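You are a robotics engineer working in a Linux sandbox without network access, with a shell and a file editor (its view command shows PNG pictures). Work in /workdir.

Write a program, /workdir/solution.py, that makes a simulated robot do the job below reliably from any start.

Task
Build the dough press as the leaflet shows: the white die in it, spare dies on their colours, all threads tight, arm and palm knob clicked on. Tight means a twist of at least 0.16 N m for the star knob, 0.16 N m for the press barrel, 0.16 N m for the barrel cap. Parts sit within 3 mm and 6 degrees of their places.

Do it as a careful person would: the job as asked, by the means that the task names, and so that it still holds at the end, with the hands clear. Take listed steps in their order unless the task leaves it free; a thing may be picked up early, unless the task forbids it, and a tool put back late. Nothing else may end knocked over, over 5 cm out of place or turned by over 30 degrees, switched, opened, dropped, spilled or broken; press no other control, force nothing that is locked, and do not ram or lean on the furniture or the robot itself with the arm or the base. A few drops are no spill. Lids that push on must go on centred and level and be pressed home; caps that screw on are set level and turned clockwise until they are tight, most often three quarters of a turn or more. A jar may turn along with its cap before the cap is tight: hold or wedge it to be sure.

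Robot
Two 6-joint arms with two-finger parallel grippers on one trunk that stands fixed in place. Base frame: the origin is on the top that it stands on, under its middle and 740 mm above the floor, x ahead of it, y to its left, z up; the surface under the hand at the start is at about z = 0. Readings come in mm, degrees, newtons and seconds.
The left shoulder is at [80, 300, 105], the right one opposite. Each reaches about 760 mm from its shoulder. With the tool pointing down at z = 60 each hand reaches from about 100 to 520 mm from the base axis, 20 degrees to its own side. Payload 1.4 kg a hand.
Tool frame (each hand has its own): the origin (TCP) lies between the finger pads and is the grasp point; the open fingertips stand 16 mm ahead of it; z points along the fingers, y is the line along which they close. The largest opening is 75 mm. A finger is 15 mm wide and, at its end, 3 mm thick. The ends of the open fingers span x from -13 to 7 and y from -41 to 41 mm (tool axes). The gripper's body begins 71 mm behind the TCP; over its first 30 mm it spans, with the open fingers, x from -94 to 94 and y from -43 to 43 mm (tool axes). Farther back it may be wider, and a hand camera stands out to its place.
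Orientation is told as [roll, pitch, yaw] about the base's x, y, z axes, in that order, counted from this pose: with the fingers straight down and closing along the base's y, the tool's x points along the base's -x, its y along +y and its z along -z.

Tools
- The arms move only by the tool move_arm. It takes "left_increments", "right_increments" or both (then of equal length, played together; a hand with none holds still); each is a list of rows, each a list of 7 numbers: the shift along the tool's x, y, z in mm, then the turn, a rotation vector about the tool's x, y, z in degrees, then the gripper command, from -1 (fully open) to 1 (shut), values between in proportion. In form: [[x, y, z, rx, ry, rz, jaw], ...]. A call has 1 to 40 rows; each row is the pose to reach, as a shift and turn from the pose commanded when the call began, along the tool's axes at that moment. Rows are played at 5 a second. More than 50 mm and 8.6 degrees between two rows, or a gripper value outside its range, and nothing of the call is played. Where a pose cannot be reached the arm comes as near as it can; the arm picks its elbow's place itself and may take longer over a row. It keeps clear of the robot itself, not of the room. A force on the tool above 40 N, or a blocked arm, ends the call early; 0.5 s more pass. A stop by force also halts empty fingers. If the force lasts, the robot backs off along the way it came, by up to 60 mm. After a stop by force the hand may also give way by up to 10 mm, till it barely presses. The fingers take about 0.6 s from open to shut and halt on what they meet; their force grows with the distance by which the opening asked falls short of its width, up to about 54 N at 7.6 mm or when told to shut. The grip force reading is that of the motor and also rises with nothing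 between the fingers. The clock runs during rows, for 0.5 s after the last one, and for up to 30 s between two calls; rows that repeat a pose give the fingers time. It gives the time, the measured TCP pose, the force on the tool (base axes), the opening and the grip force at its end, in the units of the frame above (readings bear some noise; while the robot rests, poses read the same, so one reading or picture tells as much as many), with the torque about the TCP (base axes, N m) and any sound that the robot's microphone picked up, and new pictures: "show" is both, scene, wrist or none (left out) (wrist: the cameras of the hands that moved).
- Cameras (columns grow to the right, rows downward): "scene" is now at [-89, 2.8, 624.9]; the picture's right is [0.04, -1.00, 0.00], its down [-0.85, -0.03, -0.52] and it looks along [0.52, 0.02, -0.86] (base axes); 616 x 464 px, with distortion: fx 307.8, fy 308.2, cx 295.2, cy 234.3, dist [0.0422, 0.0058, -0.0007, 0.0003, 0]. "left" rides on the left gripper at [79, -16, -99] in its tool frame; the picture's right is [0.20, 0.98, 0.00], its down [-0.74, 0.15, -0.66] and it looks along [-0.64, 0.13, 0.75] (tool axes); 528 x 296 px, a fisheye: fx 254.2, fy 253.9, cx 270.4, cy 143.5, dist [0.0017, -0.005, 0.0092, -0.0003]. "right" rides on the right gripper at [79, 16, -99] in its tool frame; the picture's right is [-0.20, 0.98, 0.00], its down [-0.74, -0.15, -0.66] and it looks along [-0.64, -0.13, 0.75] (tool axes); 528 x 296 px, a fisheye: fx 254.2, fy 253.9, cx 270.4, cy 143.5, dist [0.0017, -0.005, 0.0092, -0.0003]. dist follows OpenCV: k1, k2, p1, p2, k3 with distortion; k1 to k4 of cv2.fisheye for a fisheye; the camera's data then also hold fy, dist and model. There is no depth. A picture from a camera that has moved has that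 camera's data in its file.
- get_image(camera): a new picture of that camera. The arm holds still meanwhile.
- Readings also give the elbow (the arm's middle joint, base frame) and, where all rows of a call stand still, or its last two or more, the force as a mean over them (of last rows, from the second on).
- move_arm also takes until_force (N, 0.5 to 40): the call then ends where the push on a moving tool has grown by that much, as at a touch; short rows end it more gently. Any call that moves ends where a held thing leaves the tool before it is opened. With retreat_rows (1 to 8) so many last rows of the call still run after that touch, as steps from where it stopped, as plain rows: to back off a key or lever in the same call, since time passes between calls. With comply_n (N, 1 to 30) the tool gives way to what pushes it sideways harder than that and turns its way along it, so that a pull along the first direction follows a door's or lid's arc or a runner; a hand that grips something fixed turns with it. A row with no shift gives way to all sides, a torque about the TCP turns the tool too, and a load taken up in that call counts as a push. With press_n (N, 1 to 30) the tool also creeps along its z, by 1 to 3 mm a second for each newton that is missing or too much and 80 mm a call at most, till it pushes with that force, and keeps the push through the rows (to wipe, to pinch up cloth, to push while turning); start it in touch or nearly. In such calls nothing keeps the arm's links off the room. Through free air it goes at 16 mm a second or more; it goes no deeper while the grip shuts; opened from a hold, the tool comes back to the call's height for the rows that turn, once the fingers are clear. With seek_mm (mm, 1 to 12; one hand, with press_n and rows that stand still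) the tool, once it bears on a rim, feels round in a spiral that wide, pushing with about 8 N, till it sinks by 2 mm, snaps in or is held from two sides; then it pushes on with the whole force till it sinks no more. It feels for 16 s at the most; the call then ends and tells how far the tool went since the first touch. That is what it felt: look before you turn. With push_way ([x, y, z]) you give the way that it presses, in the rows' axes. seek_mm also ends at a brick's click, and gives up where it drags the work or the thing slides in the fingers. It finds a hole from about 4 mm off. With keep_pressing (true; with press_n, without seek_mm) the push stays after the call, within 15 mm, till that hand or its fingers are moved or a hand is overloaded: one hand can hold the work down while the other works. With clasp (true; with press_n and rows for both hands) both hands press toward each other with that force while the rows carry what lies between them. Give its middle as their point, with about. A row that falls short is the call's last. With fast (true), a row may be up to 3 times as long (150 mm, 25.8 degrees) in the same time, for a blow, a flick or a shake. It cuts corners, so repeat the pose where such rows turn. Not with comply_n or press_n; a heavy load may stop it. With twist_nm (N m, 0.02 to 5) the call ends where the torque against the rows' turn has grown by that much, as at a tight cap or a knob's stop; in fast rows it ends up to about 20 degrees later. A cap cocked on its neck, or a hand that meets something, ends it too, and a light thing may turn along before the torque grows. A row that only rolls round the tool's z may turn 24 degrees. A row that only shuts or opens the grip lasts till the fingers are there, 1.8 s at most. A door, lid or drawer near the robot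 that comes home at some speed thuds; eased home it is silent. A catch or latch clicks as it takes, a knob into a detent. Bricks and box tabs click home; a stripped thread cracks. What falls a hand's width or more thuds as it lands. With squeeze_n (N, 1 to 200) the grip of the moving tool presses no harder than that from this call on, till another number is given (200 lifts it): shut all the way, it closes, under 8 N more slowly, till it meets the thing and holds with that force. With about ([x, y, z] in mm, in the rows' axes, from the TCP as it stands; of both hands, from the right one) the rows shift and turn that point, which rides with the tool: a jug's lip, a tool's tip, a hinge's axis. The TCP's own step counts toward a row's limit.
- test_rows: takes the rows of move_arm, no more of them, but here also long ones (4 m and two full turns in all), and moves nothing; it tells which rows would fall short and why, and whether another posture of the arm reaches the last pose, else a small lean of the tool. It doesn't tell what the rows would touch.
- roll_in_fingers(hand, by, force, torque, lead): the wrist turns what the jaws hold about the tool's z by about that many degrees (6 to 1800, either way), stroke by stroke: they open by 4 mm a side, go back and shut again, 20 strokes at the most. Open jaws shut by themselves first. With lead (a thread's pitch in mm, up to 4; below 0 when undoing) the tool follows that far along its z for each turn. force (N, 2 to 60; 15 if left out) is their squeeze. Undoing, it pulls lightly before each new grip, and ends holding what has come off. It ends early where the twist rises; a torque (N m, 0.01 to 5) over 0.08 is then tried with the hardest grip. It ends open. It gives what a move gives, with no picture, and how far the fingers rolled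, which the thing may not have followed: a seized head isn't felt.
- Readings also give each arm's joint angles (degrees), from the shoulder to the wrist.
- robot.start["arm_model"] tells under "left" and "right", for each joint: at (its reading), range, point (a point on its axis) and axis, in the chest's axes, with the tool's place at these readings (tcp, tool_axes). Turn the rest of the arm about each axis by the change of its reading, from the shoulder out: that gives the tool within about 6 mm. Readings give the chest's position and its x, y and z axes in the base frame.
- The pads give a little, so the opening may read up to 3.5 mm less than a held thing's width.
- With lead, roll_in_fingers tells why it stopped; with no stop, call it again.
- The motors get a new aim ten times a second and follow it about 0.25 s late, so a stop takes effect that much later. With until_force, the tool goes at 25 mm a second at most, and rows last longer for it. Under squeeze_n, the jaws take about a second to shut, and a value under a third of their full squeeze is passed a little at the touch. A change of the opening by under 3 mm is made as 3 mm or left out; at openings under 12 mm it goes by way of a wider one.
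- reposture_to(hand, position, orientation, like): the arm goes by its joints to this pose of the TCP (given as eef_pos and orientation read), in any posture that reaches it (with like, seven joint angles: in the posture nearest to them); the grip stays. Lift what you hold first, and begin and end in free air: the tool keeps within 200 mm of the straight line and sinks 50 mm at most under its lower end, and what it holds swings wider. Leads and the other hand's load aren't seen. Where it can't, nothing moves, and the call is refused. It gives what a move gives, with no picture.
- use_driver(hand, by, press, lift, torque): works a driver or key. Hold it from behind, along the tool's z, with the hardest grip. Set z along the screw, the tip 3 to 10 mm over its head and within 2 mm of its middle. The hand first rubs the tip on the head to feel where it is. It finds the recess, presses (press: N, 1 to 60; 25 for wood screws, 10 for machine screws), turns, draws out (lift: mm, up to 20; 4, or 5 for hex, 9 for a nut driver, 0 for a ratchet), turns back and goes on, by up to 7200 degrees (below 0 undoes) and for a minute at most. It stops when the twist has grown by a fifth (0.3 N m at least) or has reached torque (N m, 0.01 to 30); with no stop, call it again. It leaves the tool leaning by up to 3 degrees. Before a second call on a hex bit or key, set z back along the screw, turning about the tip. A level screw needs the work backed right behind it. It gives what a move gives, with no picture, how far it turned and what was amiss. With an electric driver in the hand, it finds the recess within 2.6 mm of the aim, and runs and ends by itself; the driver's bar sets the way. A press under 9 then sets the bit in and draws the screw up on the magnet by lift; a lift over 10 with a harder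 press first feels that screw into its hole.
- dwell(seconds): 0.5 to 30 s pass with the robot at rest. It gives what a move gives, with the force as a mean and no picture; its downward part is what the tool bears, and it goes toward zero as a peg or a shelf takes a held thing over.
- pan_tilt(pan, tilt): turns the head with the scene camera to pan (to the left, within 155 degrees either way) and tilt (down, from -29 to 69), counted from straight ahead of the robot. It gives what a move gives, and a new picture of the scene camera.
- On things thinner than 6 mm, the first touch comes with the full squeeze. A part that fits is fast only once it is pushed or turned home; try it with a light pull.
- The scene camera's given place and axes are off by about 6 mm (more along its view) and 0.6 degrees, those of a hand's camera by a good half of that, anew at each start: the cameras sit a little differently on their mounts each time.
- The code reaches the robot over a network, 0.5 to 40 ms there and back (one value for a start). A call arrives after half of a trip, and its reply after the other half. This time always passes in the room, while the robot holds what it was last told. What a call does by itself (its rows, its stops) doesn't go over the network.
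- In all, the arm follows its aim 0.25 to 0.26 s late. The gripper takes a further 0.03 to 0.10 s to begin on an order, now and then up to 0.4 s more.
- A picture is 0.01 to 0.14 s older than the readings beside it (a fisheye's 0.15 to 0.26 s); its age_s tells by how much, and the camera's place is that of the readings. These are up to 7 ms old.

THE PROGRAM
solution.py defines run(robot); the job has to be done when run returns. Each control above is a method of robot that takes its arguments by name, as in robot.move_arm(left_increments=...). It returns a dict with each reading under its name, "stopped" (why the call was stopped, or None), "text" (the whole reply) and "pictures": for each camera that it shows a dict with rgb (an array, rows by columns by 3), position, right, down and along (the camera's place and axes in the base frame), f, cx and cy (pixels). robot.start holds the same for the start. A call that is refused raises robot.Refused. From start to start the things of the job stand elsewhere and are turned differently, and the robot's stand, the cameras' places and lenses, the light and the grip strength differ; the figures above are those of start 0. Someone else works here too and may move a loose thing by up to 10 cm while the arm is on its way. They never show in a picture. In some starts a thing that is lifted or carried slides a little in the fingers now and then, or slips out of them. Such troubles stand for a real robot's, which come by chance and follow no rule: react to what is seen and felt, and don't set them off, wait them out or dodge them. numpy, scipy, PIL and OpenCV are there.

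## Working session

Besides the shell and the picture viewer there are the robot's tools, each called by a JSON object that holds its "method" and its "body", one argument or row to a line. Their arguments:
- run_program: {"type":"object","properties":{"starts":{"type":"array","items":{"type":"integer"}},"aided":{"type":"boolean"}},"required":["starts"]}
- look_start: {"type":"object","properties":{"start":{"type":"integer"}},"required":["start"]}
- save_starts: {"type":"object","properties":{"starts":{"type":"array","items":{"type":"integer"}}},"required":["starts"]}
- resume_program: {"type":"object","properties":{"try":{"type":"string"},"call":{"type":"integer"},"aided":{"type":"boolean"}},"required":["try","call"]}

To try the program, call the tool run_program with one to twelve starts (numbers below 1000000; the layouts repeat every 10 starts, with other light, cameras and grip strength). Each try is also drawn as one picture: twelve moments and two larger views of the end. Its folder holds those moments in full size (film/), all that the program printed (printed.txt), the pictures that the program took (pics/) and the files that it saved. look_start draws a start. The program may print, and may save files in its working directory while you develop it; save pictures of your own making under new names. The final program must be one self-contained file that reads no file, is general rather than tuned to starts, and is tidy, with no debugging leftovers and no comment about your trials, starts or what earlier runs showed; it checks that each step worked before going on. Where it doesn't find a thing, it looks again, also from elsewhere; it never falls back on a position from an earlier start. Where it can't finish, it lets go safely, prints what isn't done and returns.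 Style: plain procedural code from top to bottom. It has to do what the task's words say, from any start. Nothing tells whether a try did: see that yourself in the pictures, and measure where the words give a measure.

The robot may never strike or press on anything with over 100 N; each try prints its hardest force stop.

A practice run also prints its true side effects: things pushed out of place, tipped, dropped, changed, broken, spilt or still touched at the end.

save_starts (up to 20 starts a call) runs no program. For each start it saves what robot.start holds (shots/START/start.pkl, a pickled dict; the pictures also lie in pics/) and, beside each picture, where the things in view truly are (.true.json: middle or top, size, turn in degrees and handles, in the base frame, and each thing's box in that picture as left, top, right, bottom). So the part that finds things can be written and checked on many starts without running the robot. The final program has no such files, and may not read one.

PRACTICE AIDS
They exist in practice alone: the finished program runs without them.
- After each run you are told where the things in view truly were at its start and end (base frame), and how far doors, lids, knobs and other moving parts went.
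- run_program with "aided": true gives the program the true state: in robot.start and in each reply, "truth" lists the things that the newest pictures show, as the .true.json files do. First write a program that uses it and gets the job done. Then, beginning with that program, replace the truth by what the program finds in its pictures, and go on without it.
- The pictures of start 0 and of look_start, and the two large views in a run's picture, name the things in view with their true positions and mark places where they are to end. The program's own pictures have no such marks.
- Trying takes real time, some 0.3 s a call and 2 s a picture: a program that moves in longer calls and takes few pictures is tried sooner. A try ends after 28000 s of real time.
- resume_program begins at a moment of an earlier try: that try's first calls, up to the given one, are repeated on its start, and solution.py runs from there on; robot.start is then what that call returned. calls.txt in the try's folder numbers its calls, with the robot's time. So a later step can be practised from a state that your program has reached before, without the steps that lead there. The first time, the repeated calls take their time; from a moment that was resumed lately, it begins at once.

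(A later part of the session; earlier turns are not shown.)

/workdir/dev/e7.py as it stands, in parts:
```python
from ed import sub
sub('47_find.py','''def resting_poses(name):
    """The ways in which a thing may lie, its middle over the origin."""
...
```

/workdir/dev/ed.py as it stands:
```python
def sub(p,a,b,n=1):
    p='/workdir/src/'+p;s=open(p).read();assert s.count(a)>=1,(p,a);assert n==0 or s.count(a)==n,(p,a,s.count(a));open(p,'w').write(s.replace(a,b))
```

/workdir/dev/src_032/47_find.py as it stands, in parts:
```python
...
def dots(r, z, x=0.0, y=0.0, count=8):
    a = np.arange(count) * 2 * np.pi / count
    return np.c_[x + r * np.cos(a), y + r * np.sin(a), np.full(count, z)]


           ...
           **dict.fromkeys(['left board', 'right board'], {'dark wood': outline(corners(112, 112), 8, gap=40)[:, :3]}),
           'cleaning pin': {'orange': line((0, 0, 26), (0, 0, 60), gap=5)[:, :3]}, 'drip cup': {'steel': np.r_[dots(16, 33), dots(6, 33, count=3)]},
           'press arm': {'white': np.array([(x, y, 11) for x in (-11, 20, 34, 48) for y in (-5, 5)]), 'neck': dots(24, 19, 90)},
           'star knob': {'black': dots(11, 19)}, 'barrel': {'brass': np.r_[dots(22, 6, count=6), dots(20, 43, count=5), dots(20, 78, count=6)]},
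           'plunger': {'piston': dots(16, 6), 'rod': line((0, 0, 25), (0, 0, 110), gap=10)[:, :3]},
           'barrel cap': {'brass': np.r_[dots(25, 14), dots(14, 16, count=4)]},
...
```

```bash
cd /workdir/dev; sed -n 1,8p sim.py | cut -c1-200; d=$(ls -dt /tmp/*/log.txt /workdir/dev/*/log.txt 2>/dev/null | head -1); echo $d; n=$(grep -n "TROUBLE" $d | head -1 | cut -d: -f1); sed -n "$((n-22)),$((n+2))p" $d | grep -v test | cut -c1-200
```

```text
"""dry run of solution.py (dev build) with a simple kinematic world and oracle vision (finds crashes / logic errors): sim.py layout"""
import sys,pickle,os,numpy as np
i=int(sys.argv[1]);seed=i;i=i%10;SV,ST,LTS=pickle.load(open('/tmp/ds.pkl','rb'));L=LTS[i]
R=pickle.load(open(f'/workdir/shots/{i}/start.pkl','rb'));os.makedirs(f'/tmp/dry{seed}',exist_ok=True);os.chdir(f'/tmp/dry{seed}')
src=open('/workdir/solution.py').read()
G={};exec(compile(src,'solution.py','exec'),G)
for k in 'shift turn twist untwist inv norm apply forward inverse DOWN SHAPES STEPS SIDE JOB LAG spread angle lean true_pose GRIPS PITCHES Rotation'.split(): globals()[k]=G[k]
HEAD={1:-123,2:-170,3:-46,4:73,5:12,6:79,7:45,8:-66,9:120};W={}
/tmp/dry111/log.txt
[526 740s] spot plunger left  True m 0.90 n 50 s 0.0 d [ 0.  0. -0. -0.  0. -0.] 
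[526 740s] spot barrel cap right True m 0.90 n 50 s 0.0 d [-0. -0. -0. -0.  0. -0.] 
[526 740s] spot barrel cap left  True m 0.90 n 50 s 0.1 d [-0.  -0.  -0.1 -0.   0.  -0. ] 
[526 740s]    agree 0.07
[526 740s]    agree 0.08
[526 740s] spot barrel cap right True m 0.90 n 50 s 0.0 d [-0.  0. -0. -0.  0.  0.] 
[526 740s] spot barrel cap left  True m 0.90 n 50 s 0.1 d [-0.  -0.  -0.1 -0.   0.   0. ] 
[526 740s]    agree 0.07
[526 740s]    agree 0.07
[526 740s] spot barrel cap right True m 0.90 n 50 s 0.0 d [-0.  0. -0. -0.  0.  0.] 
[526 740s] spot barrel cap left  True m 0.90 n 50 s 0.1 d [-0.  -0.  -0.1 -0.   0.   0. ] 
[526 740s]    agree 0.06
[526 740s]    agree 0.08
[526 740s]   == STUDY barrel cap [-0.1  0.1  0.1] tilt [-4.4  3.9] sd [0.38, 0.35, 0.28] barrel cap c=None yaw None tilt None (call None)
[527 743s]    move l 11 {'fast': True} [353.7 299.4 513.9] e [  0. -35.  95.  15.  90.   0.] F [0.2, 0.8, -0.5] [0, 0, 0.05] op 75.0 
[528 744s]    move r 1 {'fast': False, 'squeeze_n': 22} [270.3  18.  206.6] e [ 51.   5.  83.  59.  71. -24.] F [0.8, 0.5, -0.8] [0, 0, 0.05] op 59 
[529 747s]    move r 15 {'fast': False, 'twist_nm': 0.3} [262.   23.9 205. ] e [ 68.  13.  75.  73. 126.  60.] F [0.8, 0.5, -0.8] [0, 0, 0.05] op 59 
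[529 747s]       swing -80 short 0.2 [0.4 0.  5.1] h 0.0 tq [0, 0, 0.05] grip 0.1 
[530 748s]    move r 1 {'fast': False, 'squeeze_n': 200} [263.9  22.6 205.3] e [ 68.  13.  75.  73. 126.  60.] F [0.8, 0.5, -0.8] [0, 0, 0.05] op 75.0 
[531 750s]    move r 11 {'fast': True} [274.1  17.2 197. ] e [ 46.  18.  69.  81.  52. -72.] F [0.8, 0.5, -0.8] [0, 0, 0.05] op 75.0 
[532 751s]    move r 1 {'fast': False} [272.4  18.2 197.3] e [ 46.  18.  69.  81.  52. -72.] F [0.8, 0.5, -0.8] [0, 0, 0.05] op 75.0 
[533 752s]    move r 1 {'fast': False, 'squeeze_n': 22} [273.1  17.8 197.2] e [ 46.  18.  69.  81.  52. -72.] F [0.8, 0.5, -0.8] [0, 0, 0.05] op 8.8 
[533 752s] TROUBLE ('barrel cap',) missed the barrel cap
[533 752s] >> withdraw left
[533 752s] << withdraw left 
```

```bash
cd /workdir/dev; cat > /tmp/e.py <<'EOF'
from ed import sub
sub('47_find.py',"""gap=5)[:, :3]}, 'drip cup': {""","""gap=5)[:, :3]},
           'drip cup': {""")
sub('47_find.py',"""{'black': dots(11, 19)}, 'barrel': {""","""{'black': dots(11, 19)},
           'barrel': {""")
EOF
PYTHONPATH=. python3 /tmp/e.py; python3 build.py f1.py
```

```text
2192 lines
```

{"method": "run_program", "body": {
  "starts": [315,316,325,326],
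  "aided": true
}}

```text
start 315: the program ran to its end; ended at 1325 s after 747 calls; force stops 0; side effects: none; picture: runs/034_start315/film.png
truly, at the start (base frame, mm): dough press stand middle [234.0, 90.0, 60.0], turned -88.0 degrees; green press die middle [371.0, 299.0, 14.0], turned -97.0 degrees; white press die middle [299.0, 308.0, 14.0], turned -6.0 degrees; red press die middle [368.0, 199.0, 6.0], turned 155.0 degrees; blue press die middle [270.0, 605.0, 6.0], turned -56.0 degrees; yellow press die middle [260.0, 379.0, 14.0], turned -180.0 degrees; steel drip cup middle [514.0, 406.0, 17.0], turned -99.0 degrees; cleaning pin middle [183.0, 297.0, 39.0], turned -180.0 degrees; press plunger middle [170.0, -392.0, 58.0], turned -109.0 degrees; press arm middle [336.0, -250.0, 18.0], turned 22.0 degrees; star knob middle [207.0, -289.0, 18.0], turned -152.0 degrees; press barrel middle [-8.0, -152.0, 29.0], turned 13.0 degrees; barrel cap middle [346.0, -414.0, 8.0], turned -28.0 degrees; palm knob middle [265.0, -374.0, 17.0], turned -110.0 degrees; press parts board middle [272.0, -204.0, 4.0], turned -90.0 degrees; die board middle [260.0, 379.0, 15.0], turned -90.0 degrees
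truly, at the end (base frame, mm): dough press stand middle [234.0, 91.0, 60.0], turned -88.0 degrees; green press die middle [194.0, 55.0, 18.0], turned 126.0 degrees; red press die middle [189.0, 188.0, 18.0], turned 118.0 degrees; blue press die middle [197.0, -10.0, 18.0], turned -94.0 degrees; yellow press die middle [192.0, 122.0, 18.0], turned 65.0 degrees; steel drip cup middle [271.0, 63.0, 29.0], turned -166.0 degrees; cleaning pin middle [284.0, -19.0, 48.0], turned -169.0 degrees; press plunger middle [271.0, 62.0, 180.0], turned -6.0 degrees; press arm middle [270.0, 99.0, 105.0], turned -88.0 degrees; star knob middle [268.0, 152.0, 117.0], turned -38.0 degrees; press barrel middle [271.0, 62.0, 150.0], turned 174.0 degrees; barrel cap middle [271.0, 62.0, 188.0], turned 64.0 degrees; palm knob middle [271.0, 62.0, 240.0], turned -8.0 degrees
the press arm clicked on
the star knob is tight: 0.67 N m at the wrist
the barrel is tight: 1.03 N m at the wrist
the barrel cap is tight: 0.87 N m at the wrist
the palm knob clicked on
the dough press is built
[747] real 2624 s, sim 1325 s, cpu 212 s

start 316: the program ran to its end; ended at 1995 s after 1100 calls; force stops 0; side effects: none; picture: runs/034_start316/film.png
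truly, at the start (base frame, mm): dough press stand middle [295.0, 87.0, 60.0], turned -90.0 degrees; green press die middle [500.0, 358.0, 6.0], turned -180.0 degrees; red press die middle [356.0, 276.0, 14.0], turned -72.0 degrees; blue press die middle [458.0, 578.0, 6.0], turned 143.0 degrees; yellow press die middle [310.0, 379.0, 14.0], turned -180.0 degrees; steel drip cup middle [221.0, 596.0, 17.0], turned -82.0 degrees; cleaning pin middle [233.0, 297.0, 39.0], turned -180.0 degrees; press plunger middle [550.0, -234.0, 58.0], turned 79.0 degrees; press arm middle [355.0, -98.0, 18.0], turned -3.0 degrees; star knob middle [424.0, -5.0, 10.0], turned 57.0 degrees; press barrel middle [461.0, -370.0, 29.0], turned 78.0 degrees; barrel cap middle [384.0, -246.0, 16.0], turned -159.0 degrees; palm knob middle [149.0, -313.0, 17.0], turned -112.0 degrees; die board middle [310.0, 379.0, 15.0], turned -90.0 degrees; press parts board middle [310.0, -206.0, 4.0], turned -90.0 degrees; dough press leaflet middle [580.0, 87.0, 133.0], turned -90.0 degrees
truly, at the end (base frame, mm): dough press stand middle [295.0, 87.0, 60.0], turned -90.0 degrees; green press die middle [253.0, 55.0, 18.0], turned 71.0 degrees; red press die middle [253.0, 185.0, 18.0], turned 173.0 degrees; blue press die middle [252.0, -12.0, 18.0], turned 53.0 degrees; yellow press die middle [253.0, 120.0, 18.0], turned 60.0 degrees; steel drip cup middle [330.0, 57.0, 29.0], turned 118.0 degrees; cleaning pin middle [339.0, -25.0, 48.0], turned 99.0 degrees; press plunger middle [332.0, 57.0, 180.0], turned 119.0 degrees; press arm middle [331.0, 93.0, 105.0], turned -90.0 degrees; star knob middle [331.0, 147.0, 117.0], turned 120.0 degrees; press barrel middle [331.0, 57.0, 150.0],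 turned -90.0 degrees; barrel cap middle [331.0, 57.0, 188.0], turned -109.0 degrees; palm knob middle [334.0, 56.0, 254.0], turned -48.0 degrees; dough press leaflet middle [580.0, 87.0, 133.0], turned -90.0 degrees; press parts board middle [310.0, -206.0, 4.0], turned -90.0 degrees; die board middle [310.0, 379.0, 15.0], turned -90.0 degrees
the press arm clicked on
the star knob is tight: 0.64 N m at the wrist
[482] TROUBLE ('white die',) the white die does not go in
[563] TROUBLE ('white die',) the white die does not go in
the barrel is tight: 0.59 N m at the wrist
the barrel cap is tight: 0.93 N m at the wrist
[992] TROUBLE ('palm knob',) the palm knob does not click on
[1003] TROUBLE ('palm knob',) cannot take hold of the palm knob again
[1073] TROUBLE ('palm knob',) the palm knob does not click on
[1100] TROUBLE ('palm knob',) cannot take hold of the palm knob again
[1100]         ~~~~~~~~~~~~~~~^^^^^^
  File "solution.py", line 2172, in g
    r=f(*a,**k);log('<<',name,*w,show(r));return r
  File "solution.py", line 1958, in take_hold_again
    raise RuntimeError('cannot take hold of the %s again' % name)
RuntimeError: cannot take hold of the palm knob again

During handling of the above exception, another exception occurred:

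Traceback (most recent call last):
  File "solution.py", line 2136, in run
    try: f(robot)
         ~^^^^^^^
  File "solution.py", line 2073, in run
    going = persist(fit_part, to_do[0])
  File "solution.py", line 2043, in persist
    if attempt(action, *arguments):
       ~~~~~~~^^^^^^^^^^^^^^^^^^^^
  File "solution.py", line 2187, in attempt
    if DEV['troubles']>DEV.get('most',99): raise Exception('too many troubles')
                                           ^^^^^^^^^^^^^^^^^^^^^^^^^^^^^^^^^^^^
Exception: too many troubles

[1100] real 4039 s, sim 1995 s, cpu 429 s

start 325: the program ran to its end; ended at 1367 s after 761 calls; force stops 0; side effects: none; picture: runs/034_start325/film.png
truly, at the start (base frame, mm): dough press stand middle [234.0, 90.0, 60.0], turned -88.0 degrees; green press die middle [371.0, 299.0, 14.0], turned -97.0 degrees; white press die middle [299.0, 308.0, 14.0], turned -6.0 degrees; red press die middle [368.0, 199.0, 6.0], turned 155.0 degrees; blue press die middle [270.0, 605.0, 6.0], turned -56.0 degrees; yellow press die middle [260.0, 379.0, 14.0], turned -180.0 degrees; steel drip cup middle [514.0, 406.0, 17.0], turned -99.0 degrees; cleaning pin middle [183.0, 297.0, 39.0], turned -180.0 degrees; press plunger middle [170.0, -392.0, 58.0], turned -109.0 degrees; press arm middle [336.0, -250.0, 18.0], turned 22.0 degrees; star knob middle [207.0, -289.0, 18.0], turned -152.0 degrees; press barrel middle [-8.0, -152.0, 29.0], turned 13.0 degrees; barrel cap middle [346.0, -414.0, 8.0], turned -28.0 degrees; palm knob middle [265.0, -374.0, 17.0], turned -110.0 degrees; press parts board middle [272.0, -204.0, 4.0], turned -90.0 degrees; die board middle [260.0, 379.0, 15.0], turned -90.0 degrees
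truly, at the end (base frame, mm): dough press stand middle [258.0, 107.0, 60.0], turned -90.0 degrees; green press die middle [216.0, 74.0, 18.0], turned 143.0 degrees; red press die middle [216.0, 206.0, 18.0], turned -25.0 degrees; blue press die middle [216.0, 8.0, 18.0], turned -86.0 degrees; yellow press die middle [216.0, 141.0, 18.0], turned 63.0 degrees; steel drip cup middle [293.0, 77.0, 29.0], turned 160.0 degrees; cleaning pin middle [303.0, -4.0, 48.0], turned 100.0 degrees; press plunger middle [294.0, 77.0, 180.0], turned 5.0 degrees; press arm middle [294.0, 114.0, 105.0], turned -90.0 degrees; star knob middle [294.0, 167.0, 117.0], turned -31.0 degrees; press barrel middle [294.0, 77.0, 150.0], turned 171.0 degrees; barrel cap middle [294.0, 77.0, 188.0], turned 98.0 degrees; palm knob middle [294.0, 77.0, 240.0], turned -10.0 degrees
[241] TROUBLE ('press arm',) the press arm slipped out of the fingers
the press arm clicked on
the star knob is tight: 0.66 N m at the wrist
the barrel is tight: 0.98 N m at the wrist
the barrel cap is tight: 0.58 N m at the wrist
the palm knob clicked on
the dough press is built
[761] real 2657 s, sim 1367 s, cpu 210 s

start 326: the program ran to its end; ended at 1468 s after 820 calls; force stops 0; side effects: none; picture: runs/034_start326/film.png
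truly, at the start (base frame, mm): dough press stand middle [295.0, 87.0, 60.0], turned -90.0 degrees; green press die middle [500.0, 358.0, 6.0], turned -180.0 degrees; red press die middle [356.0, 276.0, 14.0], turned -72.0 degrees; blue press die middle [458.0, 578.0, 6.0], turned 143.0 degrees; yellow press die middle [310.0, 379.0, 14.0], turned -180.0 degrees; steel drip cup middle [221.0, 596.0, 17.0], turned -82.0 degrees; cleaning pin middle [233.0, 297.0, 39.0], turned -180.0 degrees; press plunger middle [550.0, -234.0, 58.0], turned 79.0 degrees; press arm middle [355.0, -98.0, 18.0], turned -3.0 degrees; star knob middle [424.0, -5.0, 10.0], turned 57.0 degrees; press barrel middle [461.0, -370.0, 29.0], turned 78.0 degrees; barrel cap middle [384.0, -246.0, 16.0], turned -159.0 degrees; palm knob middle [149.0, -313.0, 17.0], turned -112.0 degrees; die board middle [310.0, 379.0, 15.0], turned -90.0 degrees; press parts board middle [310.0, -206.0, 4.0], turned -90.0 degrees; dough press leaflet middle [580.0, 87.0, 133.0], turned -90.0 degrees
truly, at the end (base frame, mm): dough press stand middle [288.0, 86.0, 60.0], turned -94.0 degrees; green press die middle [244.0, 57.0, 18.0], turned 46.0 degrees; red press die middle [253.0, 188.0, 18.0], turned 155.0 degrees; blue press die middle [240.0, -10.0, 18.0], turned 140.0 degrees; yellow press die middle [248.0, 123.0, 18.0], turned 43.0 degrees; steel drip cup middle [322.0, 54.0, 29.0], turned 115.0 degrees; cleaning pin middle [326.0, -28.0, 48.0], turned 109.0 degrees; press plunger middle [323.0, 54.0, 180.0], turned 124.0 degrees; press arm middle [325.0, 90.0, 105.0], turned -94.0 degrees; star knob middle [328.0, 144.0, 117.0], turned 116.0 degrees; press barrel middle [322.0, 54.0, 150.0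], turned -93.0 degrees; barrel cap middle [322.0, 54.0, 188.0], turned -103.0 degrees; palm knob middle [323.0, 54.0, 240.0], turned 25.0 degrees
the press arm clicked on
the star knob is tight: 0.70 N m at the wrist
the barrel is tight: 0.76 N m at the wrist
the barrel cap is tight: 0.90 N m at the wrist
the palm knob clicked on
the dough press is built
[820] real 3059 s, sim 1468 s, cpu 239 s
```

```bash
cd /workdir/runs/034_start316; n=$(grep -n ">> fit_part palm" log.txt | head -1 | cut -d: -f1); sed -n "$n,\$p" log.txt | awk -F'[][ ]' '$2<=1004' | grep -vE '  test|body_cost|spot (stand|press arm|barrel) |agree' | cut -c1-210
```

```text
[885 1527s] >> fit_part palm knob
[885 1527s] SNAP palm knob
[885 1527s] >> plan palm knob
[886 1535s]    move l 9 {'fast': True} [344.9 301.1 519.2] e [  1. -36.  94.  15.  92.  -3.] F [-0.1, 0.2, -3.2] [0.08, 0.15, -0.03] op 75.0 
[888 1535s] << plan palm knob ('right', 10, 40, '(214.0 -248.0 8.0 | 0.0 0.0 yaw 0.0)')
[888 1535s] >> grasp palm knob right .
[889 1539s]    move r 14 {'fast': True} [ 154.6 -321.2   68.8] e [-22. -16. 135.  75.  86.  20.] F [4.5, -0.1, 0.9] [0.04, -0.01, 0.09] op 75.0 
[890 1539s] spot palm knob right True m 0.66 n 81 s 0.4 d [-1.2 -1.5  0.1  0.1 -0.4  0. ] err [-1.6 -2.6  0.1] tilt 0/0
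[891 1540s]    move r 4 {'fast': False} [ 152.5 -321.2   57.4] e [-23. -15. 137.  73.  85.  19.] F [0.3, 1.3, 2.9] [-0.02, 0.06, -0.04] op 60.0 
[892 1542s]    move r 6 {'fast': False} [ 148.8 -316.3   36. ] e [-22. -14. 141.  68.  85.  19.] F [-0.2, -2.4, 2.7] [0.0, 0.06, 0.11] op 60.0 
[893 1543s]    move r 4 {'fast': False} [ 147.1 -316.6   31.6] e [-22. -14. 142.  66.  85.  19.] F [4.0, -1.7, 0.8] [0.03, 0.05, -0.07] op 60.0 
[894 1544s]    move r 1 {'fast': False, 'squeeze_n': 200} [ 147.9 -315.8   31.2] e [-22. -14. 142.  66.  85.  19.] F [2.5, -3.8, 1.1] [0.07, 0.02, -0.03] op 38.4 
[894 1544s] << grasp palm knob right . True
[895 1546s]    move r 5 {'fast': False} [ 148.8 -316.3   60.9] e [-22. -17. 137.  74.  85.  19.] F [-1.9, -1.7, -3.3] [0.02, -0.08, 0.08] op 38.4 
[895 1546s] >> set_down palm knob right .
[896 1550s]    move r 16 {'fast': True} [ 212.3 -245.8   62.7] e [ 30.  -2. 124.  71.  94. -38.] F [5.5, 2.2, 0.9] [-0.06, 0.03, -0.1] op 38.4 
[897 1550s] spot palm knob right True m 0.65 n 63 s 0.1 d [ 0.1 -0.2 -0.2 -0.1 -0.3  0.1] err [-1.6 -1.3 -0.7] tilt 1/1
[897 1550s] spot palm knob right True m 0.74 n 60 s 5.9 d [  4.2  -5.2   0.1 -14.1 -10.9  -0.1] err [-1.  -0.1 -1.2] tilt 18/1
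[898 1552s]    move r 4 {'fast': False} [ 213.1 -247.1   44.9] e [ 30.  -1. 127.  67.  95. -38.] F [0.6, -1.5, 2.7] [0.03, 0.12, 0.04] op 38.4 
[899 1554s]    move r 7 {'fast': False} [ 214.6 -247.2   39.1] e [ 30.   0. 128.  65.  95. -38.] F [-1.3, 1.6, 6.1] [0.16, 0.01, 0.04] op 38.4 
[899 1554s] >> let_go palm knob right . .
[900 1555s]    move r 1 {'fast': False, 'squeeze_n': 200} [ 215.6 -246.8   36.6] e [ 30.   0. 128.  65.  95. -38.] F [-1.2, 1.2, 3.0] [0.05, 0.08, 0.03] op 60.5 
[901 1557s]    move r 8 {'fast': False} [ 216.8 -240.1   75.4] e [ 31.  -1. 121.  74.  94. -37.] F [1.6, -1.1, -4.2] [-0.04, -0.08, 0.06] op 60.5 
[901 1557s] << let_go palm knob right . . 
[901 1557s] << set_down palm knob right . 
[901 1557s] >> plan palm knob
[902 1560s]    move r 12 {'fast': True} [ 322.1 -303.1  521.4] e [ -0. -36.  95.  20.  90.  -4.] F [-0.1, 2.6, -3.8] [-0.05, 0.12, -0.05] op 60.5 
[903 1560s] << plan palm knob ('left', 40, 40, None)
[903 1560s] >> grasp palm knob left .
[904 1562s]    repo l 0  [343.4 302.9 523. ] e [  1. -36.  94.  14.  93.  -3.] F [-1.1, 0.6, -0.7] [0.02, 0.01, -0.02] op 75.0 
[905 1566s]    move l 20 {'fast': True} [ 194.7 -225.8   82.9] e [77. 34. 76. 26. 96.  3.] F [-0.5, 2.4, 0.9] [-0.06, 0.01, 0.05] op 75.0 
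[906 1566s] spot palm knob left  False m 0.44 n 90 s 0.4 d [ 0.  0.  0. -0. -0.  0.] err [-0.6 -0.8  0. ] tilt 0/0
[906 1566s] SCAN left camera {'palm knob': None}
[906 1566s] << grasp palm knob left . False
[906 1566s] >> survey
[907 1572s]    move l 17 {'fast': True} [344.2 305.5 517.3] e [  1. -37.  96.  13.  93.  -2.] F [0.1, -2.2, 4.7] [-0.02, 0.13, 0.08] op 75.0 
[908 1574s]    pan_ r 0 {'pan': 25.0, 'tilt': 58.0} [ 321.  -302.6  525.1] e [ -0. -36.  95.  20.  89.  -3.] F [0.0, 2.4, -2.8] [-0.04, 0.13, -0.08] op 60.5 
[908 1574s] SCAN scene camera {'palm knob': [-0.0, -1.0]}
[909 1578s]    pan_ r 0 {'pan': 0.24612570182530824, 'tilt': 57.0} [ 320.7 -302.8  525.6] e [ -0. -36.  94.  20.  89.  -3.] F [-1.2, 1.7, -2.1] [-0.06, 0.1, -0.08] op 60.5 
[909 1578s] << survey 
[909 1578s] >> look_closely palm knob
[909 1578s] >> watch right . .
[910 1579s]    repo r 0  [ 321.4 -302.   525.1] e [ -0. -36.  94.  20.  89.  -3.] F [-0.2, 0.7, -0.1] [-0.02, -0.03, -0.01] op 60.5 
[911 1582s]    move r 14 {'fast': True} [ 198.2 -241.8  114. ] e [  9. -13. 120.  79.  83.  15.] F [1.8, -0.8, 2.5] [-0.01, -0.08, 0.02] op 75.0 
[911 1582s] << watch right . . True
[912 1582s] SCAN right camera {'palm knob': None}
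[912 1582s] << look_closely palm knob False
[912 1582s] >> plan palm knob
[913 1586s]    move r 11 {'fast': True} [ 323.2 -305.6  520.8] e [ -1. -36.  95.  20.  89.  -3.] F [-0.3, 1.3, -3.5] [0.06, 0.15, 0.07] op 75.0 
[914 1586s] << plan palm knob ('left', 40, 40, None)
[914 1586s] >> grasp palm knob left .
[915 1588s]    repo l 0  [347.1 304.3 513.1] e [  1. -37.  96.  13.  93.  -2.] F [0.7, 0.1, 1.1] [-0.06, 0.02, -0.01] op 75.0 
[916 1592s]    move l 19 {'fast': True} [ 202.8 -215.2   69.5] e [75. 33. 78. 26. 92. -2.] F [0.2, 0.7, 2.3] [-0.09, 0.04, -0.01] op 75.0 
[917 1592s] spot palm knob left  False m 0.49 n 89 s 0.1 d [-0.  0.  0.  0.  0.  0.] err [-0.  -0.7 -0. ] tilt 0/0
[917 1592s] SCAN left camera {'palm knob': None}
[917 1592s] << grasp palm knob left . False
[917 1592s] >> survey
[918 1598s]    move l 17 {'fast': True} [346.  304.8 515. ] e [  1. -36.  96.  14.  93.  -2.] F [0.0, -3.0, 4.1] [0.06, 0.1, -0.07] op 75.0 
[919 1600s]    pan_ r 0 {'pan': 25.0, 'tilt': 58.0} [ 321.8 -305.5  524.5] e [ -1. -36.  95.  20.  89.  -3.] F [0.0, 1.3, -2.6] [0.03, 0.11, 0.08] op 75.0 
[919 1600s] SCAN scene camera {'palm knob': [-0.0, -1.0]}
[920 1604s]    pan_ r 0 {'pan': 0.2574364747710636, 'tilt': 57.0} [ 321.5 -305.7  524.9] e [ -1. -36.  95.  20.  89.  -3.] F [0.2, 0.1, -2.5] [0.05, 0.12, 0.08] op 75.0 
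[920 1604s] << survey 
[920 1604s] >> look_closely palm knob
[920 1604s] >> watch right . .
[921 1605s]    repo r 0  [ 322.3 -305.   524.5] e [ -1. -36.  95.  20.  89.  -3.] F [0.3, 0.0, 0.3] [-0.02, 0.0, 0.06] op 75.0 
[922 1608s]    move r 14 {'fast': True} [ 205.4 -242.7  121.3] e [  9. -12. 118.  80.  83.  14.] F [0.7, -1.5, 2.4] [-0.05, -0.07, 0.06] op 75.0 
[922 1608s] << watch right . . True
[923 1608s] SCAN right camera {'palm knob': None}
[923 1608s] << look_closely palm knob False
[923 1608s] >> plan palm knob
[924 1612s]    move r 11 {'fast': True} [ 320.1 -305.2  524.1] e [ -1. -36.  95.  20.  89.  -3.] F [0.3, -0.6, -3.2] [0.06, 0.14, 0.08] op 75.0 
[925 1612s] << plan palm knob ('left', 40, 40, None)
[925 1612s] >> grasp palm knob left .
[926 1614s]    repo l 0  [347.  304.2 513.7] e [  1. -36.  96.  14.  93.  -2.] F [-0.3, 0.3, -0.1] [0.02, 0.0, 0.01] op 75.0 
[927 1618s]    move l 20 {'fast': True} [ 204.  -219.9   69.5] e [75. 35. 76. 27. 92. -2.] F [-0.2, 5.5, -0.9] [-0.04, 0.05, -0.1] op 75.0 
[928 1618s] spot palm knob left  False m 0.48 n 89 s 1.0 d [ 0.  0.  0. -0.  0. -0.] err [-0.1 -0.7  0. ] tilt 0/0
[928 1618s] SCAN left camera {'palm knob': None}
[928 1618s] << grasp palm knob left . False
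[928 1618s] >> survey
[929 1624s]    move l 16 {'fast': True} [346.1 300.1 517.7] e [  3. -36.  95.  14.  95.  -2.] F [-0.5, -2.8, -3.3] [-0.06, 0.16, -0.03] op 75.0 
[930 1625s]    pan_ r 0 {'pan': 25.0, 'tilt': 58.0} [ 319.  -305.2  526.7] e [ -1. -36.  94.  20.  89.  -3.] F [0.3, 0.3, -1.7] [0.03, 0.13, 0.09] op 75.0 
[930 1625s] SCAN scene camera {'palm knob': [-0.0, -1.0]}
[931 1629s]    pan_ r 0 {'pan': 0.26350855512727556, 'tilt': 57.0} [ 318.8 -304.8  527.1] e [ -1. -36.  94.  20.  90.  -3.] F [0.6, -0.9, -1.1] [0.04, 0.17, 0.03] op 75.0 
[931 1629s] << survey 
[931 1629s] >> look_closely palm knob
[931 1629s] >> watch right . .
[932 1630s]    repo r 0  [ 319.7 -305.   526.5] e [ -1. -36.  94.  20.  90.  -3.] F [1.2, -0.5, 0.3] [0.0, 0.02, 0.01] op 75.0 
[933 1633s]    move r 14 {'fast': True} [ 201.4 -244.7  118. ] e [  8. -13. 119.  79.  83.  14.] F [1.3, -1.6, 2.4] [-0.04, -0.06, 0.07] op 75.0 
[933 1633s] << watch right . . True
[934 1633s] SCAN right camera {'palm knob': None}
[934 1633s] << look_closely palm knob False
[934 1633s] >> plan palm knob
[935 1637s]    move r 11 {'fast': True} [ 320.6 -305.   522.9] e [ -1. -36.  95.  20.  90.  -3.] F [-0.1, 2.4, -2.5] [0.03, 0.12, -0.01] op 75.0 
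[936 1637s] << plan palm knob ('left', 40, 40, None)
[936 1637s] >> grasp palm knob left .
[937 1639s]    repo l 0  [345.6 299.6 519.2] e [  3. -36.  95.  14.  95.  -2.] F [-0.8, -0.4, 0.0] [-0.02, 0.0, 0.04] op 75.0 
[938 1643s]    move l 20 {'fast': True} [ 201.3 -212.9   63.9] e [75. 34. 78. 27. 92. -2.] F [-1.8, 8.9, -1.9] [-0.07, -0.01, -0.1] op 75.0 
[939 1643s] spot palm knob left  False m 0.50 n 89 s 1.0 d [ 0.  0.  0.  0. -0.  0.] err [-0.  -0.7  0. ] tilt 0/0
[939 1643s] SCAN left camera {'palm knob': None}
[939 1643s] << grasp palm knob left . False
[939 1643s] >> survey
[940 1648s]    move l 16 {'fast': True} [346.8 306.2 517.1] e [  2. -36.  95.  14.  94.  -2.] F [-0.9, -2.9, 3.7] [0.02, 0.14, 0.08] op 75.0 
[941 1650s]    pan_ r 0 {'pan': 25.0, 'tilt': 58.0} [ 319.1 -305.2  527.4] e [ -1. -36.  95.  20.  89.  -3.] F [0.1, 1.9, -1.3] [0.07, 0.12, 0.0] op 75.0 
[941 1650s] SCAN scene camera {'palm knob': None}
[942 1654s]    pan_ r 0 {'pan': -22.0, 'tilt': 60.0} [ 319.  -305.3  527.7] e [ -1. -36.  95.  20.  90.  -3.] F [-0.7, 1.6, -2.1] [0.11, 0.14, -0.01] op 75.0 
[942 1654s] SCAN scene camera {'palm knob': None}
[943 1656s]    pan_ r 0 {'pan': 8.164153942265358, 'tilt': 57.0} [ 318.6 -305.4  528.1] e [ -1. -36.  95.  20.  90.  -3.] F [0.8, 2.2, -1.4] [0.07, 0.09, 0.01] op 75.0 
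[943 1656s] SCAN scene camera {'palm knob': None}
[943 1656s] << survey 
[943 1656s] >> survey
[944 1659s]    pan_ r 0 {'pan': 25.0, 'tilt': 58.0} [ 318.5 -305.5  528.2] e [ -1. -36.  95.  20.  90.  -3.] F [0.9, 1.8, -1.5] [0.08, 0.11, -0.01] op 75.0 
[944 1659s] SCAN scene camera {'palm knob': [4.0, -6.0]}
[945 1674s]    pan_ r 0 {'pan': 0.23823896458015348, 'tilt': 57.0} [ 318.2 -305.7  529.5] e [ -1. -36.  94.  20.  90.  -3.] F [-0.6, 0.3, -1.0] [0.05, 0.11, 0.01] op 75.0 
[945 1674s] << survey 
[945 1674s] >> look_closely palm knob
[945 1674s] >> watch right . .
[946 1675s]    repo r 0  [ 319.5 -305.4  528.6] e [ -1. -36.  94.  20.  89.  -3.] F [0.6, 1.1, 0.2] [0.03, 0.05, 0.02] op 75.0 
[947 1678s]    move r 14 {'fast': True} [ 207.6 -242.7  115.3] e [  6. -14. 120.  77.  82.  24.] F [1.0, -1.9, 1.8] [-0.07, -0.08, 0.07] op 75.0 
[947 1678s] << watch right . . True
[948 1678s] SCAN right camera {'palm knob': [0.0, 1.0]}
[948 1678s] << look_closely palm knob False
[948 1678s] >> plan palm knob
[949 1696s]    move r 11 {'fast': True} [ 321.3 -305.8  520.8] e [ -1. -36.  95.  20.  89.  -3.] F [-0.2, 2.6, -4.1] [0.09, 0.11, 0.1] op 75.0 
[950 1696s] << plan palm knob ('left', 75, 40, None)
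[950 1696s] >> grasp palm knob left .
[951 1697s]    repo l 0  [349.3 305.3 511.7] e [  1. -36.  96.  13.  94.  -2.] F [1.0, 0.3, -0.5] [0.0, 0.04, 0.01] op 75.0 
[952 1702s]    move l 20 {'fast': True} [ 219.2 -214.8   69.2] e [ 70.  36.  74.  34.  69. -58.] F [-0.3, 1.6, 0.8] [-0.09, -0.04, 0.08] op 75.0 
[953 1702s] spot palm knob left  False m 0.38 n 104 s 7.6 d [ 0.  0. -0. -0.  0. -0.] err [0.4 1.3 4.7] tilt 40/0
[953 1702s] SCAN left camera {'palm knob': None}
[953 1702s] << grasp palm knob left . False
[953 1702s] >> survey
[954 1729s]    move l 17 {'fast': True} [347.1 300.5 513.9] e [  3. -36.  96.  14.  95.  -3.] F [0.3, -2.2, -3.5] [0.09, 0.09, -0.07] op 75.0 
[955 1731s]    pan_ r 0 {'pan': 25.0, 'tilt': 58.0} [ 318.8 -306.9  527.9] e [ -1. -36.  94.  20.  89.  -3.] F [-0.9, 0.7, -1.5] [0.06, 0.13, 0.07] op 75.0 
[955 1731s] SCAN scene camera {'palm knob': [4.0, -6.0]}
[956 1746s]    pan_ r 0 {'pan': 0.2481525638942177, 'tilt': 57.0} [ 318.5 -307.   529. ] e [ -1. -36.  94.  20.  89.  -3.] F [0.2, 0.7, -0.7] [0.04, 0.12, 0.02] op 75.0 
[956 1746s] << survey 
[956 1746s] >> look_closely palm knob
[956 1746s] >> watch right . .
[957 1748s]    repo r 0  [ 319.3 -306.5  528.5] e [ -1. -36.  94.  20.  89.  -3.] F [0.0, -0.2, 0.0] [0.0, -0.01, 0.05] op 75.0 
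[958 1751s]    move r 14 {'fast': True} [ 207.9 -244.9  116.4] e [  6. -13. 120.  78.  82.  23.] F [0.8, -1.4, 1.9] [-0.07, -0.12, 0.07] op 75.0 
[958 1751s] << watch right . . True
[959 1751s] SCAN right camera {'palm knob': [2.0, -2.0]}
[959 1751s] << look_closely palm knob False
[959 1751s] >> plan palm knob
[960 1770s]    move r 11 {'fast': True} [ 320.7 -303.6  519.5] e [ -0. -37.  96.  20.  90.  -3.] F [-0.2, 2.8, -4.2] [0.05, 0.16, 0.07] op 75.0 
[961 1770s] << plan palm knob ('left', 50, 40, None)
[961 1770s] >> grasp palm knob left .
[962 1771s]    repo l 0  [345.  301.7 518.5] e [  3. -36.  95.  14.  95.  -3.] F [-0.6, 0.1, -0.2] [0.01, 0.02, -0.02] op 75.0 
[963 1776s]    move l 19 {'fast': True} [ 210.3 -224.8   68.9] e [67. 43. 63. 48. 82. 79.] F [-3.1, 10.8, -2.7] [-0.05, -0.12, -0.03] op 75.0 
[964 1776s] spot palm knob left  True m 0.61 n 80 s 1.8 d [ 2.  -1.   0.3 -0.4 -2.1  0.1] err [ 1.7 -1.3  2.9] tilt 48/0
[965 1777s]    move l 3 {'fast': False} [ 216.7 -227.1   68.8] e [67. 45. 60. 49. 80. 79.] F [-6.2, 10.5, -2.1] [0.0, -0.11, -0.02] op 60.0 
[966 1779s]    move l 7 {'fast': False} [ 213.9 -238.8   44.1] e [67. 48. 59. 46. 81. 81.] F [-4.4, 11.4, -1.6] [0.06, 0.06, -0.09] op 60.0 
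[967 1780s]    move l 4 {'fast': False} [ 211.2 -242.9   39.8] e [68. 49. 59. 45. 80. 81.] F [-4.7, 11.2, -1.2] [0.12, 0.0, 0.13] op 60.0 
[968 1782s]    move l 1 {'fast': False, 'squeeze_n': 200} [ 214.4 -245.6   40.4] e [68. 50. 58. 46. 80. 80.] F [-4.6, 11.9, -0.2] [0.03, -0.06, 0.04] op 38.8 
[968 1782s] << grasp palm knob left . True
[969 1783s]    move l 5 {'fast': False} [ 218.9 -245.5   70.9] e [67. 50. 51. 52. 80. 80.] F [-3.0, 6.4, -3.2] [-0.04, -0.07, 0.1] op 38.8 
[969 1783s] >> line_up palm knob left
[970 1790s]    move l 21 {'fast': True} [326.3  50.8 273.1] e [  68.    3.   87.   74.  139. -112.] F [2.2, -5.7, 3.4] [-0.17, 0.08, 0.0] op 38.8 
[970 1790s] >> watch right . . left camera
[971 1791s]    repo r 0  [ 319.9 -303.7  523.7] e [ -1. -37.  95.  20.  90.  -3.] F [0.1, 0.3, 0.1] [0.0, 0.01, 0.04] op 75.0 
[972 1794s]    move r 11 {'fast': True} [ 335.1 -115.8  274. ] e [ 15. -11.  96.  65.  38. -99.] F [-0.8, -0.1, 0.3] [-0.07, -0.03, -0.13] op 75.0 
[972 1794s] << watch right . . left camera True
[974 1794s] spot plunger left  None  d [ 0.  0.  0. -0. -0. -0.] 
[974 1794s] spot plunger right True m 0.77 n 40 s 0.8 d [-0.1 -0.1  0.3 -0.1 -0.1  0. ] err [-0.9 -1.2 -1.5] tilt 1/0
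[974 1794s] spot palm knob left  True m 0.51 n 62 s 4.1 d [ 1.5 -0.4 -1.1  1.7 -4.   0.4] 
[974 1794s] spot palm knob right False m 0.33 n 47 s 0.6 d [0. 0. 0. 0. 0. 0.] err [-4.2  2.  -2.3] tilt 3/47
[974 1794s] spot palm knob left  True m 0.55 n 62 s 2.6 d [ 2.6 -0.5 -2.   1.3 -5.8  0.2] 
[974 1794s] spot palm knob right False m 0.35 n 58 s 3.9 d [0. 0. 0. 0. 0. 0.] err [-3.7  1.9 -3.3] tilt 4/47
[974 1794s] spot palm knob left  True m 0.55 n 60 s 1.2 d [ 2.8 -0.6 -1.9  1.3 -6.5 -0.3] 
[974 1794s] spot palm knob right False m 0.43 n 60 s 7.1 d [-0.  0.  0.  0. -0.  0.] err [-3.7  1.7 -3.2] tilt 5/47
[974 1794s]   == STUDY palm knob [ 1.3 -4.8 21.9] tilt [-2.5  1.9] sd [0.7, 0.78, 1.03] palm knob c=[339.0, 50.0, 263.0] yaw 168.0 tilt 47 (call 974)
[974 1794s] << line_up palm knob left 300.0
[974 1794s] >> feel_in palm knob left 300.0 14 2
[975 1797s]    move l 7 {'fast': False} [325.6  56.8 270.8] e [  67.    3.   86.   77.  137. -112.] F [-0.1, 2.0, -4.1] [-0.07, -0.15, 0.05] op 38.6 
[975 1797s]       want [-0.  0. 17.] got [-0.7  1.6 20.3] tilt [-0.5 -0.2] f 0 lead [-0.4 -0.9 -0.8  0.2 -0.6 -0.4]
[977 1797s] spot plunger left  None  d [-0. -0.  0. -0.  0. -0.] 
[977 1797s] spot plunger right True m 0.73 n 40 s 0.2 d [-0.  -0.1  0.1 -0.  -0.   0. ] err [-0.9 -1.2 -1.5] tilt 1/0
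[977 1797s] spot palm knob left  False m 0.50 n 63 s 0.5 d [ 0. -0.  0.  0.  0. -0.] 
[977 1797s] spot palm knob right False m 0.36 n 49 s 2.2 d [0. 0. 0. 0. 0. 0.] err [-4.3  2.5 -1.9] tilt 1/44
[977 1797s] spot palm knob left  True m 0.52 n 62 s 0.3 d [ 1.   0.  -0.8  0.3 -1.3  0.1] 
[977 1797s] spot palm knob right False m 0.42 n 47 s 6.3 d [ 0.  0.  0.  0.  0. -0.] err [-3.8  2.3 -2.7] tilt 1/44
[977 1797s] spot palm knob left  True m 0.53 n 61 s 0.1 d [ 1.1 -0.1 -1.7  0.1 -1.4  0. ] 
[977 1797s] spot palm knob right False m 0.39 n 46 s 8.1 d [-0.  0.  0.  0. -0.  0.] err [-3.7  2.2 -3.6] tilt 1/44
[977 1797s]   == STUDY palm knob [-1.1  1.7 20.1] tilt [-0.5 -0.2] sd [0.76, 0.82, 1.05] palm knob c=[334.0, 53.0, 261.0] yaw 168.0 tilt 44 (call 977)
[978 1799s]    move l 3 {'fast': False} [325.6  55.6 267. ] e [  67.    3.   87.   76.  137. -112.] F [-0.9, -6.2, 3.2] [0.06, -0.08, 0.05] op 38.6 
[978 1799s]       want [-0. -0. 16.] got [-0.2  0.9 16.3] tilt [-0.3 -0.3] f 0 lead [-0.6 -0.9  0.8 -1.1 -0.8 -0.5]
[979 1800s]    move l 2 {'fast': False} [325.2  55.  266. ] e [  67.    3.   87.   75.  136. -112.] F [-1.1, -6.6, 4.0] [0.09, -0.03, 0.03] op 38.6 
[979 1800s]       want [-0. -0. 16.] got [-0.6  0.6 15.2] tilt [ 0.1 -0. ] f 0 lead [-0.7 -0.8  0.6 -1.  -0.7 -0.6]
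[980 1802s]    move l 8 {'fast': False} [326.5  54.2 259.3] e [  67.    3.   89.   74.  136. -112.] F [-0.7, -6.5, 4.1] [0.0, 0.12, -0.01] op 38.6 
[980 1802s]       want [-0.  -0.   9.5] got [-0.3 -1.   8.3] tilt [0.2 0.1] f [ 0.   0.  -0.3] lead [-0.6 -1.   0.7 -0.8  0.6 -0.9]
[982 1802s] spot plunger left  None  d [ 0.  0.  0. -0. -0. -0.] 
[982 1802s] spot plunger right True m 0.83 n 24 s 0.0 d [-0. -0.  0.  0.  0. -0.] err [ 0.1 -1.2 -1.5] tilt 1/0
[982 1802s] spot palm knob left  True m 0.50 n 63 s 0.4 d [ 0.2 -0.4 -0.1 -0.4  0.3  0.2] 
[982 1802s] spot palm knob right False m 0.47 n 46 s 8.6 d [ 0.  0.  0. -0.  0. -0.] err [-4.5  1.9 -1.8] tilt 1/44
[982 1802s] spot palm knob left  True m 0.51 n 64 s 0.4 d [-0.1 -0.9 -0.2 -1.4  0.9  0.2] 
[982 1802s] spot palm knob right False m 0.44 n 44 s 8.5 d [ 0.  0.  0.  0. -0. -0.] err [-4.6  1.7 -1.9] tilt 2/44
[982 1802s] spot palm knob left  True m 0.55 n 63 s 1.2 d [ 1.7 -2.4  0.3 -4.2 -2.4  0.2] 
[982 1802s] spot palm knob right False m 0.42 n 47 s 2.2 d [-0.  0.  0. -0. -0.  0.] err [-4.1  0.8 -1.5] tilt 4/44
[982 1802s]   == STUDY palm knob [-0.3 -1.5  8.2] tilt [ 0.6 -0. ] sd [0.6, 0.68, 0.86] palm knob c=[337.0, 52.0, 249.0] yaw 169.0 tilt 44 (call 982)
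[982 1802s] << feel_in palm knob left 300.0 14 2 
[983 1805s]    move l 5 {'fast': False} [325.9  52.9 258.7] e [  67.    2.   90.   72.  137. -112.] F [-0.3, -6.0, 5.1] [-0.02, 0.15, 0.03] op 38.6 
[983 1805s]       want [-0.  -0.   3.2] got [ 0.4 -2.3  7.7] tilt [0.1 0.7] f 0 lead [ 0.2 -1.1  1.4 -0.7  0.8 -0.5]
[984 1806s]    move l 3 {'fast': False} [326.5  53.9 259.1] e [  67.    2.   91.   71.  137. -113.] F [-0.3, -4.3, 8.4] [0.02, 0.11, 0.03] op 38.6 
[984 1806s]       want [ 0.4 -2.3  7.2] got [ 0.1 -2.1  9.3] tilt [-0.2  1.6] f [ 0  0 -5] lead [ 0.1  0.8  1.5  2.  -3.4 -0.2]
[985 1807s]    move l 3 {'fast': False} [326.4  54.2 260.4] e [  67.    2.   92.   71.  137. -113.] F [0.7, -1.7, 11.0] [0.02, 0.1, -0.02] op 38.6 
[985 1807s]       want [ 0.1 -2.1  8.8] got [ 0.  -2.2  9.7] tilt [-0.2  1.8] f [  0   0 -10] lead [ 0.1  1.9  2.8  2.8 -7.2 -0.1]
[986 1808s]    move l 3 {'fast': False} [326.9  55.  261.1] e [  67.    2.   92.   71.  136. -113.] F [-0.5, 0.0, 15.5] [0.09, 0.03, 0.01] op 38.6 
[986 1808s]       want [ 0.  -2.2  9.2] got [ 1.  -1.9 10.4] tilt [-0.3  1.8] f [  0   0 -16] lead [  0.1   3.2   4.3   4.5 -11.9  -0.1]
[987 1809s]    move l 3 {'fast': False} [327.8  55.4 257.5] e [  67.    2.   92.   71.  136. -113.] F [1.3, 1.3, 19.2] [0.02, -0.08, 0.04] op 38.1 
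[987 1809s]       want [ 1.  -1.9  9.9] got [ 2.1 -1.9  6.8] tilt [-0.8  1.1] f [  0   0 -22] lead [  0.2   4.1   5.2   6.4 -16.8   0.1]
[988 1810s]    move l 3 {'fast': False} [328.1  55.  256.9] e [  67.    2.   93.   71.  136. -113.] F [1.4, -2.4, 29.1] [0.08, 0.17, -0.01] op 37.9 
[988 1810s]       want [ 2.1 -1.9  6.3] got [ 2.2 -2.4  6.2] tilt [-1.   1.1] f [  0   0 -28] lead [  0.2   5.5   6.5   8.5 -21.6   0.3]
[989 1812s]    move l 3 {'fast': False} [326.4  52.7 257.8] e [  68.    2.   93.   71.  136. -113.] F [2.8, -3.8, 37.0] [0.11, 0.17, -0.15] op 37.9 
[989 1812s]       want [ 2.2 -2.4  5.7] got [-0.6 -3.3  7.2] tilt [-1.1  1.4] f [  0   0 -34] lead [ -0.2   6.8   8.2  10.5 -26.6   0.2]
[990 1814s]    move l 8 {'fast': False} [325.7  54.7 256.9] e [  68.    1.   92.   70.  138. -113.] F [1.4, 3.8, 0.3] [0.0, 0.06, -0.01] op 37.9 
[990 1814s] >> let_go palm knob left plunger .
[991 1815s]    move l 1 {'fast': False, 'squeeze_n': 200} [324.8  55.3 251. ] e [  68.    2.   92.   71.  137. -113.] F [1.8, 3.1, -1.3] [0.02, -0.12, -0.04] op 59.8 heard: thud
[992 1817s]    move l 9 {'fast': False} [293.6  49.4 282.2] e [  73.    3.   83.   84.  138. -105.] F [1.4, 6.5, -4.9] [-0.07, 0.07, -0.07] op 59.8 
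[992 1817s] << let_go palm knob left plunger . 
[992 1817s] TROUBLE ('palm knob',) the palm knob does not click on
[992 1817s] >> withdraw left
[993 1818s]    move l 1 {'fast': False} [294.9  51.2 282.3] e [  73.    3.   83.   84.  138. -104.] F [0.8, -2.1, 3.7] [0.04, 0.05, -0.03] op 59.8 
[994 1819s]    move l 1 {'fast': False, 'squeeze_n': 200} [294.5  50.9 282.2] e [  73.    3.   83.   84.  138. -105.] F [0.9, -1.2, 1.9] [0.02, 0.03, -0.04] op 75.0 
[995 1823s]    move l 13 {'fast': True} [347.5 309.1 515.1] e [  1. -36.  95.  15.  94.  -3.] F [-0.8, -3.6, 4.1] [-0.01, 0.12, 0.05] op 75.0 
[995 1823s] << withdraw left 
[995 1823s] >> withdraw right
[996 1824s]    move r 1 {'fast': False} [ 335.9 -116.4  270.3] e [ 15. -11.  96.  65.  38. -99.] F [-0.4, 0.2, -2.2] [0.02, -0.03, 0.0] op 75.0 
[997 1824s]    move r 1 {'fast': False, 'squeeze_n': 200} [ 335.4 -115.8  270.9] e [ 15. -11.  97.  65.  38. -99.] F [-1.4, -0.2, -1.8] [0.02, -0.01, -0.01] op 75.0 
[998 1826s]    move r 8 {'fast': True} [ 316.6 -303.2  523.3] e [  0. -37.  95.  20.  90.  -5.] F [-0.3, 2.2, -3.2] [-0.06, 0.14, 0.06] op 75.0 
[998 1826s] << withdraw right 
[998 1826s] >> withdraw left
[998 1826s] << withdraw left 
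[998 1826s] >> withdraw right
[998 1826s] << withdraw right 
[998 1826s] >> survey
[999 1828s]    pan_ r 0 {'pan': 25.0, 'tilt': 58.0} [ 315.6 -302.5  527. ] e [  0. -37.  95.  20.  90.  -4.] F [0.5, 1.6, 0.0] [-0.03, 0.13, 0.05] op 75.0 
[1000 1831s]    pan_ r 0 {'pan': 0.27609346008189917, 'tilt': 57.0} [ 315.6 -302.7  527.2] e [  0. -37.  95.  20.  90.  -4.] F [0.2, 0.1, -0.2] [-0.02, 0.12, 0.07] op 75.0 
[1000 1831s] << survey 
[1000 1831s] >> fit_part palm knob
[1000 1831s] SNAP palm knob
[1000 1831s] >> take_hold_again palm knob
[1000 1831s] >> grasp palm knob left .
[1001 1832s]    repo l 0  [348.7 306.  514.2] e [  1. -36.  95.  14.  94.  -2.] F [-0.2, -0.5, 0.2] [-0.01, -0.01, 0.04] op 75.0 
[1002 1835s]    move l 12 {'fast': True} [309.   73.7 287.1] e [44. -3. 74. 68. 95.  1.] F [-1.8, 4.7, -7.7] [-0.14, -0.03, -0.07] op 75.0 
[1003 1835s] spot palm knob left  False m 0.27 n 92 s 20.0 d [0. 0. 0. 0. 0. 0.] err [-137.6  149.2  226.1] tilt 1/72
[1003 1835s] SCAN left camera {'palm knob': None}
[1003 1835s] << grasp palm knob left . False
[1003 1835s] TROUBLE ('palm knob',) cannot take hold of the palm knob again
[1003 1835s] >> withdraw left
[1004 1837s]    move l 1 {'fast': False} [309.8  75.3 288.3] e [44. -3. 74. 68. 95.  1.] F [0.3, -0.2, 1.6] [-0.02, 0.02, -0.02] op 75.0 
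  File "solution.py", line 2172, in g
    r=f(*a,**k);log('<<',name,*w,show(r));return r
  File "solution.py", line 1958, in take_hold_again
    raise RuntimeError('cannot take hold of the %s again' % name)


Traceback (most recent call last):
  File "solution.py", line 2136, in run
    try: f(robot)
         ~^^^^^^^
  File "solution.py", line 2073, in run
    going = persist(fit_part, to_do[0])
  File "solution.py", line 2043, in persist
    if attempt(action, *arguments):
       ~~~~~~~^^^^^^^^^^^^^^^^^^^^
  File "solution.py", line 2187, in attempt
    if DEV['troubles']>DEV.get('most',99): raise Exception('too many troubles')
                                           ^^^^^^^^^^^^^^^^^^^^^^^^^^^^^^^^^^^^
```

```bash
cd /workdir/dev; export OMP_NUM_THREADS=1; cat vz.py; python3 vz.py "palm knob" 316:890,897,906,912,917,923,928,939,948,953,964,974
```

```text
"""vz.py name 248:408,409 ... zoomed crops around a part's true place (raw and with fits)"""
from r8 import *
name=sys.argv[1];ims=[]
for a in sys.argv[2:]:
    s,ns=a.split(':')
    for n in map(int,ns.split(',')):
        pic,T=loadv(s,n);t=T[name];c=apply(inv(where(pic['camera'])),np.array([t['centre']],float));u=project(pic,c)[0]
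        w=int(min(250,4.2*SHAPES[name]['size']*pic['f']/norm(c)));Z=390
        im=cv2.resize(cv2.getRectSubPix(np.ascontiguousarray(pic['rgb'][...,::-1]),(w,w),tuple(map(float,u))),(Z,Z),interpolation=cv2.INTER_CUBIC)
        j=cv2.imread(sorted(glob.glob(f'/workdir/runs/*_start{s}'))[-1]+f'/v{n:03d}.jpg');fl=pic['model']=='fisheye'
        j=cv2.resize(cv2.getRectSubPix(j[::-1,::-1].copy() if fl else j,(2*w,2*w),tuple(map(float,2*u+.5))),(Z,Z),interpolation=cv2.INTER_CUBIC)
        o=[x[::-1,::-1].copy() if fl else x for x in (im,j)];cv2.putText(o[0],'%s:%d'%(s,n),(3,15),0,.55,(0,0,255),2);ims+=o
while len(ims)%4: ims.append(ims[0]*0)
cv2.imwrite('/tmp/a.png',np.vstack([np.hstack(ims[k:k+4]) for k in range(0,len(ims),4)]))
```

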